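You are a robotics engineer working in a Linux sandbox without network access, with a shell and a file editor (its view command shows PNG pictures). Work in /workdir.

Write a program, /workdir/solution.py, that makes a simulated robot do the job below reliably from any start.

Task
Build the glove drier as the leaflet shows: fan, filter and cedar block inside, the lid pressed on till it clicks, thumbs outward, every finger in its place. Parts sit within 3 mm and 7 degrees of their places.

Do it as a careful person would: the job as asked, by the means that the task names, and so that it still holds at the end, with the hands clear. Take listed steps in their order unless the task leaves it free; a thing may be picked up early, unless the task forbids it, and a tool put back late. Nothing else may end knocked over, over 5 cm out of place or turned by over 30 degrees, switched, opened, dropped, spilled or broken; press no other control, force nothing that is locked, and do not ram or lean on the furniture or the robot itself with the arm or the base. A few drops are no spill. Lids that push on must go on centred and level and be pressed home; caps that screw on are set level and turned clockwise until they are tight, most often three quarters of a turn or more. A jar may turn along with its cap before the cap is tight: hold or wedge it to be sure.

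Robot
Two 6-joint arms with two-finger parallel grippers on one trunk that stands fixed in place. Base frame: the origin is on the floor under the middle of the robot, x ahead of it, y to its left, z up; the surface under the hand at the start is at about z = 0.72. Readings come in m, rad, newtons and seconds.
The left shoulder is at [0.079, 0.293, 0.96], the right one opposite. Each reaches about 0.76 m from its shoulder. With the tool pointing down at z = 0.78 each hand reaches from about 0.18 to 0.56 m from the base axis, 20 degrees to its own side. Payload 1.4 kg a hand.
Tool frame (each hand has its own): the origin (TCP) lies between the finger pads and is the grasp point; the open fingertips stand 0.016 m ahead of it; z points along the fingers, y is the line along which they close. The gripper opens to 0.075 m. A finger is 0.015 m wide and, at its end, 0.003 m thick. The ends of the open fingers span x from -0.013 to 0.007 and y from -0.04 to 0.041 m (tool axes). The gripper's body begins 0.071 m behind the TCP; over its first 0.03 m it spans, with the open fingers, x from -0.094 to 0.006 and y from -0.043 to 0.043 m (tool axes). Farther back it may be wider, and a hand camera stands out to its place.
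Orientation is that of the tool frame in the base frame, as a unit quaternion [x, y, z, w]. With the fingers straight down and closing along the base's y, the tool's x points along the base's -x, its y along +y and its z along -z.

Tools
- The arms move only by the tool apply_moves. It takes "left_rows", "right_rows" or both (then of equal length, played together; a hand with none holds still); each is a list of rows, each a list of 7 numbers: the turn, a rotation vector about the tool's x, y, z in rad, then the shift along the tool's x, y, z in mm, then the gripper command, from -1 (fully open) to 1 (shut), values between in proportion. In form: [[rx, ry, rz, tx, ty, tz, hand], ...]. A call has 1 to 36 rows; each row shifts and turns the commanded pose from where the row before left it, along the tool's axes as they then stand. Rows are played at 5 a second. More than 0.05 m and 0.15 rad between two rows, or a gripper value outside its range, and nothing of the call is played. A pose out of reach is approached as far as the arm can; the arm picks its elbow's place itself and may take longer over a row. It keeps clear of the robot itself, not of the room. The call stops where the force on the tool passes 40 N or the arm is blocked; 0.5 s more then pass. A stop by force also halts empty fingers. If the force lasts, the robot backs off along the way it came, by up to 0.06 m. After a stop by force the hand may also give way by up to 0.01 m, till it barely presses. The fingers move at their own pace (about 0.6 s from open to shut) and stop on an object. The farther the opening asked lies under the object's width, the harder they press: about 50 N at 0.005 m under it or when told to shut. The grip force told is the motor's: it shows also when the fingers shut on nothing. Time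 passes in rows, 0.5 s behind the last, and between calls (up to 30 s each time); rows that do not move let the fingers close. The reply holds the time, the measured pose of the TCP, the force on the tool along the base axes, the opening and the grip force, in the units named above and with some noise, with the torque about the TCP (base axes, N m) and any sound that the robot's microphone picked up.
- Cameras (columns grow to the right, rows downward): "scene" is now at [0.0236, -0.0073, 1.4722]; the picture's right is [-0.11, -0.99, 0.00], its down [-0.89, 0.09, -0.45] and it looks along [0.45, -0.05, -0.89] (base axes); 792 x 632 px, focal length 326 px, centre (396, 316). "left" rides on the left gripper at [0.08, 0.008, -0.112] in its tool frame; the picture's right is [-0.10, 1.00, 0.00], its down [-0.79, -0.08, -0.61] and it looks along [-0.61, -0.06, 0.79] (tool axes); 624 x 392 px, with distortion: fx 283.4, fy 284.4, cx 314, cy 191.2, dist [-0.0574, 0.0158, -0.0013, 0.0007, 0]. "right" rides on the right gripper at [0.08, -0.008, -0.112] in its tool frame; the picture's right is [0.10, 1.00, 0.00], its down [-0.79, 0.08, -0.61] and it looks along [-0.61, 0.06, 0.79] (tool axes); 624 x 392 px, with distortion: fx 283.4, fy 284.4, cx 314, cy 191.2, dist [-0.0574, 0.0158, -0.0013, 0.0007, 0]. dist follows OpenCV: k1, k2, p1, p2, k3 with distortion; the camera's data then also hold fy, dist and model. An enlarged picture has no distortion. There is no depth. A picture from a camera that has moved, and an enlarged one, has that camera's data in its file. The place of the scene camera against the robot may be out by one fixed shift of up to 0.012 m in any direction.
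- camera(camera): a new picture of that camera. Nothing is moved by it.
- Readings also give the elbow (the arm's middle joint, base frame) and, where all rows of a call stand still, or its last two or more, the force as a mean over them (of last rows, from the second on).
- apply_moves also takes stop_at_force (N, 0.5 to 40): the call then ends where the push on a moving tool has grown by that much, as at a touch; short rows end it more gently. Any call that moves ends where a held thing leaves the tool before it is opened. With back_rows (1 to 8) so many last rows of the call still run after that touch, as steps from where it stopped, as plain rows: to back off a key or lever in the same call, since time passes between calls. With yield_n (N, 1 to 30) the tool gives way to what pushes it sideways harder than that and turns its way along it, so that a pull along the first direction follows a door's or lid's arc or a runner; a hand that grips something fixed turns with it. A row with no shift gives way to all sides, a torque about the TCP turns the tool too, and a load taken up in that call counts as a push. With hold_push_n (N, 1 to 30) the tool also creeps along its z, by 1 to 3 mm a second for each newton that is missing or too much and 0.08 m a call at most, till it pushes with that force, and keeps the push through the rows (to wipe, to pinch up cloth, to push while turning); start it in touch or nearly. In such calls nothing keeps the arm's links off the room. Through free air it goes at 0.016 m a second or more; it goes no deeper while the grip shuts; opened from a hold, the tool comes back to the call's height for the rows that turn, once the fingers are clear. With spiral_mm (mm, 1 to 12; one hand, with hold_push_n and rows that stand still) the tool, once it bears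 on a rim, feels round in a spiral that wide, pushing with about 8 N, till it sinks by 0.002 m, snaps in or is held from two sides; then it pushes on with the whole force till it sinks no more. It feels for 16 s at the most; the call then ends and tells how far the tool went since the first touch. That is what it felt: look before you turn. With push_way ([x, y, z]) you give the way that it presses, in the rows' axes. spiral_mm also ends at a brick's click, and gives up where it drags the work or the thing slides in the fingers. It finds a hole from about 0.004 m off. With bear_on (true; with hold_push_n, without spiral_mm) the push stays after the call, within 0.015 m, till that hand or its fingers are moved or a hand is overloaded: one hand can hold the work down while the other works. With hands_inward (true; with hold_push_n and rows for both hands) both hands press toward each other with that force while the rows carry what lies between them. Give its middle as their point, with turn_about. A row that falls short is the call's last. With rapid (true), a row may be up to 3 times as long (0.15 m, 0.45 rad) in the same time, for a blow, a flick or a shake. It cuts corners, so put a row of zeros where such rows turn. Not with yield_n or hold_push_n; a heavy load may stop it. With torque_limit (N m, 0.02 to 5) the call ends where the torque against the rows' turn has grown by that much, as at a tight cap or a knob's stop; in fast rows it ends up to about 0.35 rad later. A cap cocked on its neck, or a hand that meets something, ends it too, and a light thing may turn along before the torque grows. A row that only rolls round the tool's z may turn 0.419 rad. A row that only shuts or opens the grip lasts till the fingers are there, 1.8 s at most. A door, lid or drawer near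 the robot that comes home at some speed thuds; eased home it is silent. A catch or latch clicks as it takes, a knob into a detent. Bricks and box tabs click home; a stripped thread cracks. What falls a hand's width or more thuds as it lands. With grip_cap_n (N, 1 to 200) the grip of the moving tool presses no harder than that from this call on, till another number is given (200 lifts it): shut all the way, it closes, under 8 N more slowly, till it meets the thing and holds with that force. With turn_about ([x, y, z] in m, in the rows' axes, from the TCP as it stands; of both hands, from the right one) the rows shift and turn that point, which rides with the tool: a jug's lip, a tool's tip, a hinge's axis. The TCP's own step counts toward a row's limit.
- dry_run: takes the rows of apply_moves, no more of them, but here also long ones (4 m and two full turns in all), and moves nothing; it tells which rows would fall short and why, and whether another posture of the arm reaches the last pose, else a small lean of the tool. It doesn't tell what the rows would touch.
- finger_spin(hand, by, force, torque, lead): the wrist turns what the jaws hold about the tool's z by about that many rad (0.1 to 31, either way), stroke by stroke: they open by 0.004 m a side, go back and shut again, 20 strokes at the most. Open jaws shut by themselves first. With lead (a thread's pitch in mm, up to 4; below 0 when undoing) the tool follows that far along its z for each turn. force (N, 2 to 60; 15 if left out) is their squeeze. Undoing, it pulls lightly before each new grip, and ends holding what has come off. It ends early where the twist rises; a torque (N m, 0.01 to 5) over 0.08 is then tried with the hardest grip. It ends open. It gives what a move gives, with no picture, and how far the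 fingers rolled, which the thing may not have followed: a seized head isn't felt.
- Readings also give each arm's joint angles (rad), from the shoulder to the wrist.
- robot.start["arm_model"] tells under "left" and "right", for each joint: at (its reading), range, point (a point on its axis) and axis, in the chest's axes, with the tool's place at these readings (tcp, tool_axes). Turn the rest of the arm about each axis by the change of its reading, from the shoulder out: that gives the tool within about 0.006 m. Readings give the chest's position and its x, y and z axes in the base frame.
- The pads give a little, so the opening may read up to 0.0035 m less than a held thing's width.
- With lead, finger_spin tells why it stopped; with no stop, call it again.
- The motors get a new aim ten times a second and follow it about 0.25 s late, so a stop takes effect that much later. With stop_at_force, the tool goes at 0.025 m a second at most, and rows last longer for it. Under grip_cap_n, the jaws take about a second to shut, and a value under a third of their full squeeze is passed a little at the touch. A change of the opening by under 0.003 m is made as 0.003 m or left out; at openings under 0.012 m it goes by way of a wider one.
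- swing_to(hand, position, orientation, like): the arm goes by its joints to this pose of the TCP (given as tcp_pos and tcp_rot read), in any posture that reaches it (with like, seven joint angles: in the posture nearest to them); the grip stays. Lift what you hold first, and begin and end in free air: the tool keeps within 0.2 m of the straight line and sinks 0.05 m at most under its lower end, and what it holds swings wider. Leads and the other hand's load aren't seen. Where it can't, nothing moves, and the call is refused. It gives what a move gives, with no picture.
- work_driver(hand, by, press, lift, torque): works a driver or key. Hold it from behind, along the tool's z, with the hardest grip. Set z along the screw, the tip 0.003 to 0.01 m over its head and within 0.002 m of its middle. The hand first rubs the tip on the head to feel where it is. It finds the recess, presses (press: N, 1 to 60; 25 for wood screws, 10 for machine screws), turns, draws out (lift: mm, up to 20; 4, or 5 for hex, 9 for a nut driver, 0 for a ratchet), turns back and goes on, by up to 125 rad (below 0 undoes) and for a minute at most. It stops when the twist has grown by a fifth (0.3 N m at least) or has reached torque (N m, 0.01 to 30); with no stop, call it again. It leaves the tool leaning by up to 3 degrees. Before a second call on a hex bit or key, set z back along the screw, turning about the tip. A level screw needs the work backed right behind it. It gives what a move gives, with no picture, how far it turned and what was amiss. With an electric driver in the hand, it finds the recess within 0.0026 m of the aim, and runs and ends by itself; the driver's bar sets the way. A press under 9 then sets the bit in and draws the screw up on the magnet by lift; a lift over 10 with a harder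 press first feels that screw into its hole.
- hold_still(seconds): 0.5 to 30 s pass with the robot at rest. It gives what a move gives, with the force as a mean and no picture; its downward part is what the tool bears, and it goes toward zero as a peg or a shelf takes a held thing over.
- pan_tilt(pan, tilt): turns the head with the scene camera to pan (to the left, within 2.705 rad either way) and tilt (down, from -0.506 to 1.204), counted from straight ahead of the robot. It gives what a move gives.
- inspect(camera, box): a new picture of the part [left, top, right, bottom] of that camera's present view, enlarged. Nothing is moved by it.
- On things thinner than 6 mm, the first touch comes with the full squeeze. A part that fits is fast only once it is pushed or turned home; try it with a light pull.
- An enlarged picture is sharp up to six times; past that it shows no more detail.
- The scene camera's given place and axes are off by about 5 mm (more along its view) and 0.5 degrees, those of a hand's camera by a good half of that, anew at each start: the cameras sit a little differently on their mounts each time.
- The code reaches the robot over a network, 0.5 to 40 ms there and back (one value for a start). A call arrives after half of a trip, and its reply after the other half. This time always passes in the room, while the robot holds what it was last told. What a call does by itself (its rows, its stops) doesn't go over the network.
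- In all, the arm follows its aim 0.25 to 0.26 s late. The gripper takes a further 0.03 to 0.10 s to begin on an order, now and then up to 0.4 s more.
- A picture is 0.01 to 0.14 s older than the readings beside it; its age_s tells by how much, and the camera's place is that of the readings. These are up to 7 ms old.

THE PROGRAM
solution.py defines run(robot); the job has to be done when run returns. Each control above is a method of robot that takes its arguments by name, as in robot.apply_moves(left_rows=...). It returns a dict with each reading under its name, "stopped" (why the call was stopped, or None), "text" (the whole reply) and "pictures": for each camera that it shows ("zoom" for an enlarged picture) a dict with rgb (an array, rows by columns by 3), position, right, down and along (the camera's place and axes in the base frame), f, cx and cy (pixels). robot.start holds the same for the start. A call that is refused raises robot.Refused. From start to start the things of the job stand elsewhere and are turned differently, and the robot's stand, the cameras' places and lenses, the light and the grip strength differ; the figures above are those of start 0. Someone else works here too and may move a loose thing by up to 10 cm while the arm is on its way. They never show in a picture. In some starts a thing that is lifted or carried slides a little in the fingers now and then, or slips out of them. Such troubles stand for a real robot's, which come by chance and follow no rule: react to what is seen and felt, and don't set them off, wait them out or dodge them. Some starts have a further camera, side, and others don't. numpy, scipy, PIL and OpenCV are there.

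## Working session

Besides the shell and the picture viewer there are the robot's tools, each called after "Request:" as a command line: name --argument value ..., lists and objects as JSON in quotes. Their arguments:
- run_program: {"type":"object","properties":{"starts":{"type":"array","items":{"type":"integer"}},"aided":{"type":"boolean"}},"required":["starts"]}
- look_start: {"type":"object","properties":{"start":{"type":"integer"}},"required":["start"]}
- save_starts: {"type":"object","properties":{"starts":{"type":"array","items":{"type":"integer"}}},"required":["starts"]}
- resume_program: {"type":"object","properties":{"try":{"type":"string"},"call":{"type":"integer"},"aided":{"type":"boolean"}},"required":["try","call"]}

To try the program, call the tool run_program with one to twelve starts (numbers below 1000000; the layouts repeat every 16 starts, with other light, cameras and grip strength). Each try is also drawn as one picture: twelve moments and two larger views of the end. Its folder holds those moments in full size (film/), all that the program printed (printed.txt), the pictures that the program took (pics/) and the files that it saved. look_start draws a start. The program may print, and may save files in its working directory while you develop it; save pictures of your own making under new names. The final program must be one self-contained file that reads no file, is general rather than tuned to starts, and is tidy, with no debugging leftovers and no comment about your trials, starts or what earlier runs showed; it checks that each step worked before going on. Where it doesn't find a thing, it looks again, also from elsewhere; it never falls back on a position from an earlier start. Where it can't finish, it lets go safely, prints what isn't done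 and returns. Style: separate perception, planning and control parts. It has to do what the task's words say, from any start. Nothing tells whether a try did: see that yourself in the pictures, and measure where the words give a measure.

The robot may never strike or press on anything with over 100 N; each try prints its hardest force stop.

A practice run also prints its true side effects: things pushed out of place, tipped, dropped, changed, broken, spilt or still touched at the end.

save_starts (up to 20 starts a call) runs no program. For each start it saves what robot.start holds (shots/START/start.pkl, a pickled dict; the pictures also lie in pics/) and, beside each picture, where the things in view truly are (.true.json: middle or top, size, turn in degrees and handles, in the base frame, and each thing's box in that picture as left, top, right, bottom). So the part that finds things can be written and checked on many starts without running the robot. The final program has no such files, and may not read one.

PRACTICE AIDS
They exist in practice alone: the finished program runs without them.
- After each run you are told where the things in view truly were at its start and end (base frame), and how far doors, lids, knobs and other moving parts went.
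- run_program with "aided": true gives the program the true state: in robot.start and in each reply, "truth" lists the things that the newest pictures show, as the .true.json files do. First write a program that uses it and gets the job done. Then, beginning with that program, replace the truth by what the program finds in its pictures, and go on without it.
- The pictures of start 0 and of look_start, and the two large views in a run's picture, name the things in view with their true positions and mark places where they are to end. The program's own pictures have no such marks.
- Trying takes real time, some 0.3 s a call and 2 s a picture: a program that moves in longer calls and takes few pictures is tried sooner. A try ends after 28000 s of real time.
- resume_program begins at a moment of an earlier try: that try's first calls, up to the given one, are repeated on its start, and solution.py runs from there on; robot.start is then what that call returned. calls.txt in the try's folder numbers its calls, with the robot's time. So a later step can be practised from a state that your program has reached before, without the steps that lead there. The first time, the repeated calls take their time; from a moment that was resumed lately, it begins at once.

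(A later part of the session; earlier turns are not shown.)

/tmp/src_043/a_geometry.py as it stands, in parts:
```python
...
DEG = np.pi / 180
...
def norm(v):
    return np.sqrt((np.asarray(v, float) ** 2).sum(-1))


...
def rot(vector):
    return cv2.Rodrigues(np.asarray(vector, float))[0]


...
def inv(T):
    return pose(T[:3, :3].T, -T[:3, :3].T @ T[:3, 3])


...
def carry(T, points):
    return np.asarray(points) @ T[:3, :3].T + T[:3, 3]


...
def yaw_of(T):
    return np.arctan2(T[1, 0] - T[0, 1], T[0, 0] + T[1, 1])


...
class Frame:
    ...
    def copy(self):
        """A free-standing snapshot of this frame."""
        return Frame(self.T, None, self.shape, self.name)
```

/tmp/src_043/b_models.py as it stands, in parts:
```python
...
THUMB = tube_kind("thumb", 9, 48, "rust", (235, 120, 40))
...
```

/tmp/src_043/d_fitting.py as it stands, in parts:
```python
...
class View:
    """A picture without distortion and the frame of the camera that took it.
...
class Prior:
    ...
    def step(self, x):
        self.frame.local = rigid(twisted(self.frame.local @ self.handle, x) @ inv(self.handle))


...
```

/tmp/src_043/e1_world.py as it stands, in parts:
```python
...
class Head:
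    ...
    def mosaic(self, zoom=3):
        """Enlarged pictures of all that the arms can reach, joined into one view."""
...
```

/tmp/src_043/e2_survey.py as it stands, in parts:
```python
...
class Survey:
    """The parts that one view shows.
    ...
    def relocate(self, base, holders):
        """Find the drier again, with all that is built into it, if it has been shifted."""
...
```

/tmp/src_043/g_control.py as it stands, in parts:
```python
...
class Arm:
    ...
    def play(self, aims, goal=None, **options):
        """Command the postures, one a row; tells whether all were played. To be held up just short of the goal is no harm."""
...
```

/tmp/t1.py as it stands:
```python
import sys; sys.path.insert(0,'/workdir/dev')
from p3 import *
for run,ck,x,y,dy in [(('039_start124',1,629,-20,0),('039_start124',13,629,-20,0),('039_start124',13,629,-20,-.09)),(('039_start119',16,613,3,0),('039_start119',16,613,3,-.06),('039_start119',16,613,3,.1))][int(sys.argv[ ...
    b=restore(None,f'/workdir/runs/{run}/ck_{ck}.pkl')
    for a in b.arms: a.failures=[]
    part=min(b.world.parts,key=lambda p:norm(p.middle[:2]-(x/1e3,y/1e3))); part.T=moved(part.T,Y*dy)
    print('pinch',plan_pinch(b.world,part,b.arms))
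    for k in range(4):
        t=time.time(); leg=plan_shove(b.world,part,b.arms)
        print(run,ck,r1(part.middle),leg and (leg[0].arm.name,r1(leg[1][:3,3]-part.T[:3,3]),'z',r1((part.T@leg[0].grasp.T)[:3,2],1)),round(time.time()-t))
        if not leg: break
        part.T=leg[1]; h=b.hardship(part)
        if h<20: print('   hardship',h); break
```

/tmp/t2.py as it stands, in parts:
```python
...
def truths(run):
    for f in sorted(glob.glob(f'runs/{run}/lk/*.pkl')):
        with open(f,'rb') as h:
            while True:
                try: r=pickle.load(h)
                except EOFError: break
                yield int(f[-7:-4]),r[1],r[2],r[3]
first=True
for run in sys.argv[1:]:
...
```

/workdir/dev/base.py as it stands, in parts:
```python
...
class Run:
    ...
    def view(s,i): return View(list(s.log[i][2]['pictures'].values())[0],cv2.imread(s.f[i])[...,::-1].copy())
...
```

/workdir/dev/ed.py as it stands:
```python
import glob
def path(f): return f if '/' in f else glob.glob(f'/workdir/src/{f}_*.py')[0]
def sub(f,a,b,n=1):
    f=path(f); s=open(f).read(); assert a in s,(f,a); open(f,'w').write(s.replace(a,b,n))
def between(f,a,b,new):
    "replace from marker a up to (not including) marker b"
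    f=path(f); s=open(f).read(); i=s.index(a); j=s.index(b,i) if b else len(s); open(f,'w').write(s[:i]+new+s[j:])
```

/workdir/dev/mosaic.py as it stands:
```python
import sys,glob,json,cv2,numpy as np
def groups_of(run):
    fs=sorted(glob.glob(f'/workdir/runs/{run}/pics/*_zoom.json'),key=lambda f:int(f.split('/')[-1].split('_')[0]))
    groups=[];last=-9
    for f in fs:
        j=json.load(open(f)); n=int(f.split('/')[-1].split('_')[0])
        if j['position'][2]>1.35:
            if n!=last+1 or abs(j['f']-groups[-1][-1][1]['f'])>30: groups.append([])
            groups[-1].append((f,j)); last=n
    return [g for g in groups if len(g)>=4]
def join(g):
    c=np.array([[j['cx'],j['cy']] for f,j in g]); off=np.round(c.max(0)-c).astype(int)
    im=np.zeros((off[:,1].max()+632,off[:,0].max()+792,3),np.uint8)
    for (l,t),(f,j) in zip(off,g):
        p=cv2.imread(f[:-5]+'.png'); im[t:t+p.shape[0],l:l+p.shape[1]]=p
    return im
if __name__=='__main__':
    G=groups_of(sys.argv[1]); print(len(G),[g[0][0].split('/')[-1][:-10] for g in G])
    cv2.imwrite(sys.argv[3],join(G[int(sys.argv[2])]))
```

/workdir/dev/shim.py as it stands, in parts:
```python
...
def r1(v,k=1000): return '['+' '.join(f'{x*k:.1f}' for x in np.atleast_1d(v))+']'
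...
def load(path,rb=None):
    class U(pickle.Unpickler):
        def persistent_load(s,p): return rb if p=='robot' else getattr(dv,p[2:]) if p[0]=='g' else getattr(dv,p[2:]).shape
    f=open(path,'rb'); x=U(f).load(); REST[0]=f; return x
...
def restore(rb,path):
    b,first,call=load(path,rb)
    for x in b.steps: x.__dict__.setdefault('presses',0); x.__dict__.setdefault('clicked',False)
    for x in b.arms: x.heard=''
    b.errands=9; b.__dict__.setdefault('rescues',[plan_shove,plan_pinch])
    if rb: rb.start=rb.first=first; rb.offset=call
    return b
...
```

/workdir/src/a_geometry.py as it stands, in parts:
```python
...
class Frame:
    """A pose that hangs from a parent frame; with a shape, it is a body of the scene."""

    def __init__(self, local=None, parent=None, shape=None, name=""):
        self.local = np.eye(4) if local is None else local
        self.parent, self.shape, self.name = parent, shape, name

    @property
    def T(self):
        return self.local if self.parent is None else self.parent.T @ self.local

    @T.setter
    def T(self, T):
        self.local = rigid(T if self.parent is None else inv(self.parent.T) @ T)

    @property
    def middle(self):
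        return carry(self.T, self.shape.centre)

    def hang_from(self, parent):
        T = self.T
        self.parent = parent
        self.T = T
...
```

```bash
cd /workdir; sed -n 28,40p dev/shim.py | cut -c1-260; python3 - <<'P'
s=open('/tmp/t2.py').read()
a=s.index("        with open(f"); b=s.index("first=True")
s=s[:a]+'''        import pickletools,io
        data=open(f,'rb').read(); h=io.BytesIO(data)
        for op in pickletools.genops(h): pass
        r=pickle.load(h)
        yield int(f[-7:-4]),r[1],r[2],r[3]
'''+s[b:]
open('/tmp/t2.py','w').write(s)
P
timeout 550 python3 /tmp/t2.py $(ls runs | grep "^03[89]_")
```

```text
    if f is None or f.arm.held is not f.part: return ''
    D=inv(f.T)@f.part.T@inv(f.visit.symmetry); return f"p{r1(D[:3,3])} r{r1(rotvec(D[:3,:3]),1/DEG)}"
@wrap(dv,'look')
def _(old,world,arm,focus=None,priors=(),head=None,unheeded=None):
    PICS.clear(); T0=arm.tool.T; p=priors[0].frame if priors else None; L0=p and p.local
    os.makedirs('lk',exist_ok=True); c0=sum(bool(l[2].get('pictures')) for l in RB[0].log); dump((world,arm,focus,priors,head,CUR[0] and CUR[0].part is p and getattr(CUR[0],'seat',None)),RB[0],f'lk/{N[0]+1:03d}.pkl',light=True)
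    r=old(world,arm,focus,priors,head,unheeded); N[0]+=1
    pickle.dump(([(c0+k,v.f,v.centre) for k,v in enumerate(PICS)],RB[0].last.get('truth'),sys._getframe(2).f_code.co_qualname,sys._getframe(3).f_code.co_qualname),open(f'lk/{N[0]:03d}.pkl','ab'))
    os.makedirs('ov',exist_ok=True); tr=[world.mat]+world.parts
    ims=[draw(v,tr,world.bodies()+arm.hand()+arm.limbs,most=160) for v in PICS]; show(sheet([cv2.resize(i,None,fx=388/i.shape[0],fy=388/i.shape[0],interpolation=cv2.INTER_AREA) for i in ims],3),f'ov/{N[0]:03d}.jpg')
    a=np.array(list(r.values())); d=twist(T0,arm.tool.T)
    log(f'   [{N[0]}] tool {norm(d[:3])*1e3:.1f}/{norm(d[3:])/DEG:.1f} ag {a[:,0]@a[:,1]/a[:,1].sum():.2f}',*([f'{r[p][0]:.2f}/{r[p][1]:.0f} d {norm(twist(L0,p.local)[:3])*1e3:.1f}/{norm(twist(L0,p.local)[3:])/DEG:.1f}',state(),vs_truth(p)] if p else []))
    return r
[{'name': 'drier palm', 'centre': [0.44, 0.194, 0.768], 'size': [0.123, 0.028, 0.078], 'yaw': -105.0, 'tilt': 0, 'foot_top_z': [0.729, 0.807]}]
038_start108 L 0_:-1 1ent:+1 2ent:+0 2_:-1 5ent:+0 | R 0_:+0 0_:+2 1ent:+1 2ent:+0
038_start109 L 0_:-1 1ent:+0 3_:+1 | R 0_:+0 1ent:-1 1_:-2 2ent:+0 2ent:-1 2_:-2
038_start110 L 0_:+0 1ent:-1 2ent:+0 4ent:+1 4_:+2 | R 0_:+1 0ent:-2 0ent:-3 0_:-2 1ent:-1 1_:-2 2ent:-1 2_:-2
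038_start111 L 0_:-1 0ent:+0 0_:+1 1ent:+3 2ent:+0 2_:+1 2ent:-2 | R 0_:+0 2_:+1 3_:+0 4ent:-1
038_start113 L 0_:+0 1_:+1 3_:+0 4ent:+1 | R 0_:+0 0ent:+2 1ent:+3 1_:+1 2ent:+2 2_:+3
038_start116 L 0_:+0 3_:-1 4_:-2 5ent:-1 | R 0_:+0 0ent:-1 1_:+0 2ent:+1 2_:+3 3ent:+2
038_start117 L 0_:-1 1ent:+0 2ent:-1 4ent:-2 4_:+0 | R 0_:+1 0ent:-1 1ent:-2 1_:-3 2_:-2 2ent:-1
038_start119 L 0_:+0 0_:+1 1_:+2 2ent:+0 2_:-1 | R 0_:+1 1_:+2 2ent:+3 3fin:+2 3ent:+0 3ent:-2
038_start120 L 0_:-1 1ent:+0 1_:+1 2_:+2 3ent:+1 3_:+0 4_:+1 | R 0_:+1 0ent:-1 0_:+0 1_:+1
038_start121 L 0ent:+0 1ent:+1 2_:+0 3_:-1 | R 0_:+1 0ent:+0 0_:-1 1ent:-3 1_:-2 2_:-1 2_:-2
038_start122 L 0_:-2 2ent:-3 4ent:-4 5ent:-3 | R 0ent:+1 0_:-1 0ent:-2 1ent:-1 1_:+0 1ent:-1 1_:+0 2ent:-1
038_start123 L 0_:-1 3ent:+0 4ent:+1 | R 0_:+0 0ent:-1 1ent:-3 2ent:-2 2ent:-3 2_:-2
039_start119 L 0_:-1 1ent:-2 3ent:-1 | R 0_:+1 1ent:-1 1_:+0
039_start124 L 0_:+0 1ent:-1 2ent:-2 2_:-1 3ent:-2 4_:-1 | R 0_:+0
039_start125 L 0_:-1 4ent:+0 | R 0_:+0 0ent:-2 0_:-3 2ent:-2
039_start126 L 0_:-1 2ent:-2 4ent:-3 5ent:-2 | R 0ent:+2 0_:+1 0_:+0 1_:-1 2_:-2 3_:-1
039_start127 L 0_:-1 1ent:+3 2ent:+1 2_:+0 2ent:+1 | R 0_:+0 1ent:-1 2ent:+0 3ent:+1 4ent:+0 4_:-1 5ent:+0
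039_start128 L 0_:-1 1ent:+0 2_:-1 3ent:+0 4_:+1 5ent:+0 | R 0_:+0 0ent:-1 1ent:+0 1_:+2 2ent:+0 2ent:+1 2_:+2 3_:+1
039_start129 L 0_:+0 1ent:+1 2ent:+3 2_:+2 3fin:-1 3_:+0 4_:+1 | R 0_:+0 0ent:-1 1ent:+0 2ent:-1 2_:-2
039_start130 L 0_:-1 1ent:+0 2ent:-2 2_:-1 3_:+0 4ent:-2 4_:-3 5ent:-1 | R 0_:+1 0ent:-1 1_:+0 2ent:+1 2_:+0
039_start131 L 0_:-1 1ent:+0 1_:-1 3_:+0 | R 0_:+1 0ent:+0 0set:-1 2ent:+0 2_:+1
039_start132 L 0ent:+0 1_:+1 2ent:+0 4ent:+1 4_:+2 | R 0_:+0 0ent:-1 0_:-2 1_:-1 2ent:+0 2_:+2
039_start133 L 0_:-1 1ent:-3 2ent:+0 3_:-1 | R 0_:+1 2ent:+0 2_:+1 2ent:-1 2_:-2 3ent:-1
039_start135 L 0_:-1 0ent:-2 1ent:-3 1_:-2 2ent:-1 2ent:-3 3ent:-2 3ent:-1 | R 0ent:+0 1ent:-1 2_:+0 3_:-1 4ent:-2
```

```bash
cd /workdir; sed -n '1,27p;62,140p' dev/shim.py | cut -c1-240; cat runs/039_start130/ck.txt | tail -3; tail -8 runs/039_start130/printed.txt | cut -c1-200
```

```text
# dev harness: logging, overlay pictures, checkpoints
import sys; sys.path.insert(0,'/workdir/dev')
import dv,os,traceback
from dv import *
LOG=open('log.txt','a',buffering=1) if '/runs/' in os.getcwd() else sys.stdout; RB=[None]
def log(*a): print(*a,file=LOG)
def clock(): return RB[0].last.get('clock',0)
def note2(*a): log(f'!! t={clock():.0f}',*a)
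dv.note=note2
TK={'glove drier lid':LID,'glove drier base':BASE,'fan wheel':FAN,'air filter':FILTER,'cedar block':CEDAR,'wrist tube':WRIST_TUBE,'drier palm':PALM,'little finger tube':LITTLE,'medium finger tube':MEDIUM,'long finger tube':LONG,'thumb tube'
ORIG={}; PICS=[]; N=[0]; CUR=[None]
def wrap(owner,name):
    def deco(f):
        old=getattr(owner,name); ORIG.setdefault((owner,name),old); setattr(owner,name,lambda *a,**k:f(old,*a,**k))
    return deco
def r1(v,k=1000): return '['+' '.join(f'{x*k:.1f}' for x in np.atleast_1d(v))+']'
@wrap(Arm,'picture')
def _(old,*a): v=old(*a); PICS.append(v); return v
@wrap(Head,'picture')
def _(old,*a): v=old(*a); PICS.append(v); return v
def vs_truth(p):
    tru=RB[0].last.get('truth'); c=[t for t in tru or [] if TK.get(t['name']) is getattr(p,'kind',0)]
    if not c: return ''
    t=min(c,key=lambda t:norm(t['centre']-p.middle))
    return f"e-t{r1(p.middle-t['centre'])} y{t.get('yaw')} t{t.get('tilt',0)}" if norm(t['centre']-p.middle)<.05 else ''
def state():
    f=CUR[0]
@wrap(Survey,'confirms')
def _(old,s,part,earlier):
    r=old(s,part,earlier); ra,se=s.rate(part)
    if not r or (ra<.5 and se>.3): log('  confirms',part.name,r,round(ra,2),round(se,2))
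    return r
@wrap(Builder,'take_stock')
def _(old,s):
    CUR[0]=None; k=len(s.steps)-len(s.left_to_do())
    if k!=getattr(s,'ck',-1): s.ck=k; checkpoint(s,RB[0],k)
    if k>=STOP[0] or clock()>LIMIT[0]: raise Done()
    try: old(s)
    finally:
        o=s.place.overview; px=o.view.project(carry(s.world.mat.T,box((-.3,.26),.62,(0,0)))); lo=np.maximum(px.min(0),0).astype(int); hi=px.max(0).astype(int)
        show(draw(o.view,s.world.parts,s.world.bodies(),gamma=1,most=100)[lo[1]:hi[1],lo[0]:hi[0]],f'ov/{N[0]:03d}s.jpg')
@wrap(Builder,'free_hands')
def _(old,s):
    TROUBLES[0]-=1
    if sys.exc_info()[0] not in (None,Trouble): log('Error',traceback.format_exc())
    if TROUBLES[0]<0: raise Done()
    old(s)
LIMIT=[9e9]; STOP=[99]; TROUBLES=[99]
class Done(BaseException): pass
@wrap(Workplace,'_find')
def _(old,s,survey,seats,**k):
    if KEEP[0] and s.missing(): os.makedirs('ov',exist_ok=True); dump((survey,s.missing(),seats,k,RB[0].last.get('truth')),RB[0],f'ov/{N[0]:03d}{"c" if survey.witness else "s"}.pkl')
    known=list(s.world.parts); miss=s.missing(); old(s,survey,seats,**k)
    if miss and not survey.witness:
        b=s.world.all_of(BASE)[0]; tru=RB[0].last.get('truth') or []; tb=[t for t in tru if TK.get(t['name']) is BASE]; off=(b.middle-tb[0]['centre'])*[1,1,0] if tb else 0
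        for t in tru:
            if TK.get(t['name']) in miss and not any(p.kind is TK[t['name']] and norm(p.middle-t['centre']-off)<.012 for p in known): log('  TRUE',t['name'],r1(t['centre']+off),'rel',r1(t['centre']+off-b.T[:3,3]),'tilt',t.get('tilt',0))
        log('  over',*[f'{p.name} {p.merit:.2f} {r1(p.middle)} tilt {np.arccos(p.T[2,2])/DEG:.0f}' for p in s.world.parts if p not in known])
KEEP=[0]
def checkpoint(b,rb,tag):
    dump((b,rb.first,rb.offset+len(rb.log)-1),rb,f'ck_{tag}.pkl')
    print(tag,rb.offset+len(rb.log)-1,file=open('ck.txt','a'))
def dump(x,rb,name,light=False):
    class P(pickle.Pickler):
        def persistent_id(s,o):
            if o is rb: return 'robot'
            if isinstance(o,type) and o.__name__=='Refused': return 'g:Trouble'
            if o is plan_pinch or o is plan_shove: return 'g:'+o.__name__
            if isinstance(o,View): o._blurred={}
            if isinstance(o,Survey): o._maps={}
            if light and (isinstance(o,np.ndarray) and o.dtype==np.uint8 and o.ndim==3 or isinstance(o,(Survey,Workplace))): return 'robot'
            if light and isinstance(o,Shape): o._skins={} if o.reach>.3 else o._skins
            if isinstance(o,(Kind,Shape)):
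                for k,v in vars(dv).items():
                    if v is o: return 'g:'+k
                    if isinstance(v,Kind) and v.shape is o: return 's:'+k
    with open(name,'wb') as f: P(f).dump(x)
def load(path,rb=None):
    class U(pickle.Unpickler):
        def persistent_load(s,p): return rb if p=='robot' else getattr(dv,p[2:]) if p[0]=='g' else getattr(dv,p[2:]).shape
    f=open(path,'rb'); x=U(f).load(); REST[0]=f; return x
REST=[None]
Survey.change=None; Survey.stood=[]; Survey._maps={}; Part.merit=0; Part.floor=None; Part.rivals=[]; Workplace.complete=None; Grasp.rough=False; Workplace.vanished=[]; Part.origin=None
def restore(rb,path):
    b,first,call=load(path,rb)
    for x in b.steps: x.__dict__.setdefault('presses',0); x.__dict__.setdefault('clicked',False)
    for x in b.arms: x.heard=''
    b.errands=9; b.__dict__.setdefault('rescues',[plan_shove,plan_pinch])
    if rb: rb.start=rb.first=first; rb.offset=call
    return b
def main(robot,resume=None,stop=99,troubles=99,then=None,limit=2400,keep=0,drops=0,first=0):
    if drops: import inject; inject.arm(drops,first,robot)
    LIMIT[0]=limit; KEEP[0]=keep
    rb=RB[0]=B.Rec(robot); rb.first=robot.start; rb.offset=0; STOP[0]=stop; TROUBLES[0]=troubles; t=time.time()
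    try:
        if resume:
            b=restore(rb,'/workdir/runs/'+resume); os.makedirs('ov',exist_ok=True)
            then(b) if then else b.carry_on()
        else: dv.run(rb)
    except Done: pass
    except Exception: log(traceback.format_exc()); print(traceback.format_exc()[-500:])
    log(f'END t={clock():.0f} real {time.time()-t:.0f} cpu {time.process_time():.0f}',{k:(n,round(x)) for k,(n,x) in B.TIMES.items()}); rb.save()
JL=[None]
def jlog(*a):
    if LOG is not sys.stdout:
        JL[0]=JL[0] or open('joints.txt','a',buffering=1); print(*a,file=JL[0])
16 1144
17 1197
18 1252
```

```bash
cd /workdir; python3 - <<'P'
import sys; sys.path.insert(0,'dev')
from ed import *
sub('b','''    @property
    def base(self):
''','''    @property
    def ideal(self):
        """Where the seat would be if the parts between it and the base had no play."""
        return self.holder.ideal @ self.local if self.holder else self.part.T

    @property
    def base(self):
''')
P
cat > /tmp/t3.py <<'P'
import sys; sys.path.insert(0,'/workdir/dev')
from shim import *
import mosaic,io,pickletools
def last_truth(run):
    f=sorted(glob.glob(f'runs/{run}/lk/*.pkl'))[-1]; h=io.BytesIO(open(f,'rb').read())
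    for op in pickletools.genops(h): pass
    return pickle.load(h)[1]
def final(run):
    b=restore(None,f'/workdir/runs/{run}/ck_18.pkl'); o=b.place.overview
    im=mosaic.join(mosaic.groups_of(run)[-1])[...,::-1].copy(); assert im.shape==o.view.image.shape,(im.shape,o.view.image.shape)
    s=Survey(b.world,View(im,o.view.f,o.view.centre,o.view.frame),o.hands)
    holders=[seat for seat in dict.fromkeys(step.holder for step in b.steps) if seat.part]
    s.relocate(b.foundation.part,holders); return b,s
if __name__=='__main__':
  for run in sys.argv[1:]:
    if not os.path.exists(f'runs/{run}/ck_18.pkl'): continue
    b,s=final(run); tru=last_truth(run); base=[t for t in tru if 'base' in t['name']]; out=[]
    for seat in b.steps:
        if seat.kind is THUMB:
            d=(inv(seat.ideal)@seat.T); e=carry(seat.T,THUMB.shape.centre)-carry(seat.ideal,THUMB.shape.centre)
            txt=f'{seat.name[0]} est{r1(e)} yaw {yaw_of(d)/DEG:+.1f}'
            if base:
                B0=base[0]; R=rot(Z*(B0['yaw']+90)*DEG); sg=1 if 'left' in seat.name else -1; nom=np.array(B0['centre'])+R@(0,sg*.1362,.13)
                th=[t for t in tru if 'thumb' in t['name'] and norm(t['centre']-nom)<.01]; pa=[t for t in tru if 'palm' in t['name'] and norm(t['centre']-nom)<.07]
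                txt+=f" true{r1(th[0]['centre']-nom) if th else ''} {(pa[0]['yaw']-B0['yaw']+90)%180-90 if pa else ''}"
            out.append(txt)
    print(run[4:],' | '.join(out),flush=True)
P
(OMP_NUM_THREADS=1 timeout 500 python3 /tmp/t3.py $(ls runs | grep "^038_") > /tmp/o0 2>&1 & OMP_NUM_THREADS=1 timeout 500 python3 /tmp/t3.py $(ls runs | grep "^039_") > /tmp/o1 2>&1; wait); cat /tmp/o0 /tmp/o1
```

```text
start125 l est[0.1 0.5 -1.1] yaw -0.1 true[2.0 -0.2 0.0] 0.0 | r est[-2.4 0.8 -1.0] yaw -1.9 true -2.0
start126 l est[2.0 0.3 -1.2] yaw -2.0 true[1.0 -0.2 0.0] -2.0 | r est[-1.9 -0.2 -1.1] yaw -1.6 true -1.0
start127 l est[-0.4 -0.3 -0.6] yaw +1.2 true 1.0 | r est[1.3 0.8 -0.8] yaw -0.0 true[-1.0 1.2 0.0] 0.0
start128 l est[0.8 -0.9 -1.0] yaw +0.1 true[1.0 -1.2 0.0] 0.0 | r est[2.3 -0.3 -1.9] yaw +1.8 true 1.0
start129 l est[-0.9 0.9 -2.4] yaw +1.3 true[-1.0 -0.2 0.0] 1.0 | r est[-2.1 0.9 -0.8] yaw -1.6 true -2.0
start130 l est[1.9 0.0 -2.0] yaw -1.5 true[2.0 -1.2 0.0] -1.0 | r est[0.2 -0.2 -1.5] yaw +0.5 true 0.0
start131 l est[0.6 -0.8 0.1] yaw +0.0 true[1.6 -0.2 0.0] 0.0 | r est[1.5 0.2 -0.6] yaw +0.7 true 1.0
start132 l est[-2.3 0.1 -1.6] yaw +2.1 true[-1.0 -0.2 0.0] 2.0 | r est[1.7 -0.7 -1.8] yaw +1.8 true 2.0
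start133 l est[0.1 0.5 -0.5] yaw -0.4 true[1.0 0.8 0.0] -1.0 | r est[-1.4 0.2 -1.8] yaw -1.1 true -1.0
start135 l est[2.3 -0.1 -0.8] yaw -1.3 true -1.0 | r est[-1.9 0.4 -0.6] yaw -2.1 true[-3.0 1.2 0.0] -2.0
```

```bash
cd /workdir; cmp solution.py /tmp/solution_043.py && echo same; wc -l solution.py src/*; diff -r src /tmp/src_043; ls runs | tail -20
```

```text
same
  3244 solution.py
   261 src/a_geometry.py
   313 src/b_models.py
   148 src/c_kinematics.py
   359 src/d_fitting.py
   175 src/e1_world.py
   398 src/e2_survey.py
   120 src/e3_looks.py
   478 src/f_planning.py
   264 src/g_control.py
   180 src/h1_workplace.py
   301 src/h2_handling.py
   230 src/h3_job.py
  6471 total
diff -r src/b_models.py /tmp/src_043/b_models.py
268,272d267
<     def ideal(self):
<         """Where the seat would be if the parts between it and the base had no play."""
<         return self.holder.ideal @ self.local if self.holder else self.part.T
< 
<     @property
042_start156
042_start164
042_start165
042_start166
042_start167
042_start172
042_start183
042_start188
043_start10004
043_start1004
043_start11013
043_start12008
043_start2007
043_start3007
043_start4003
043_start5014
043_start6011
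043_start7008
043_start8001
043_start9010
```

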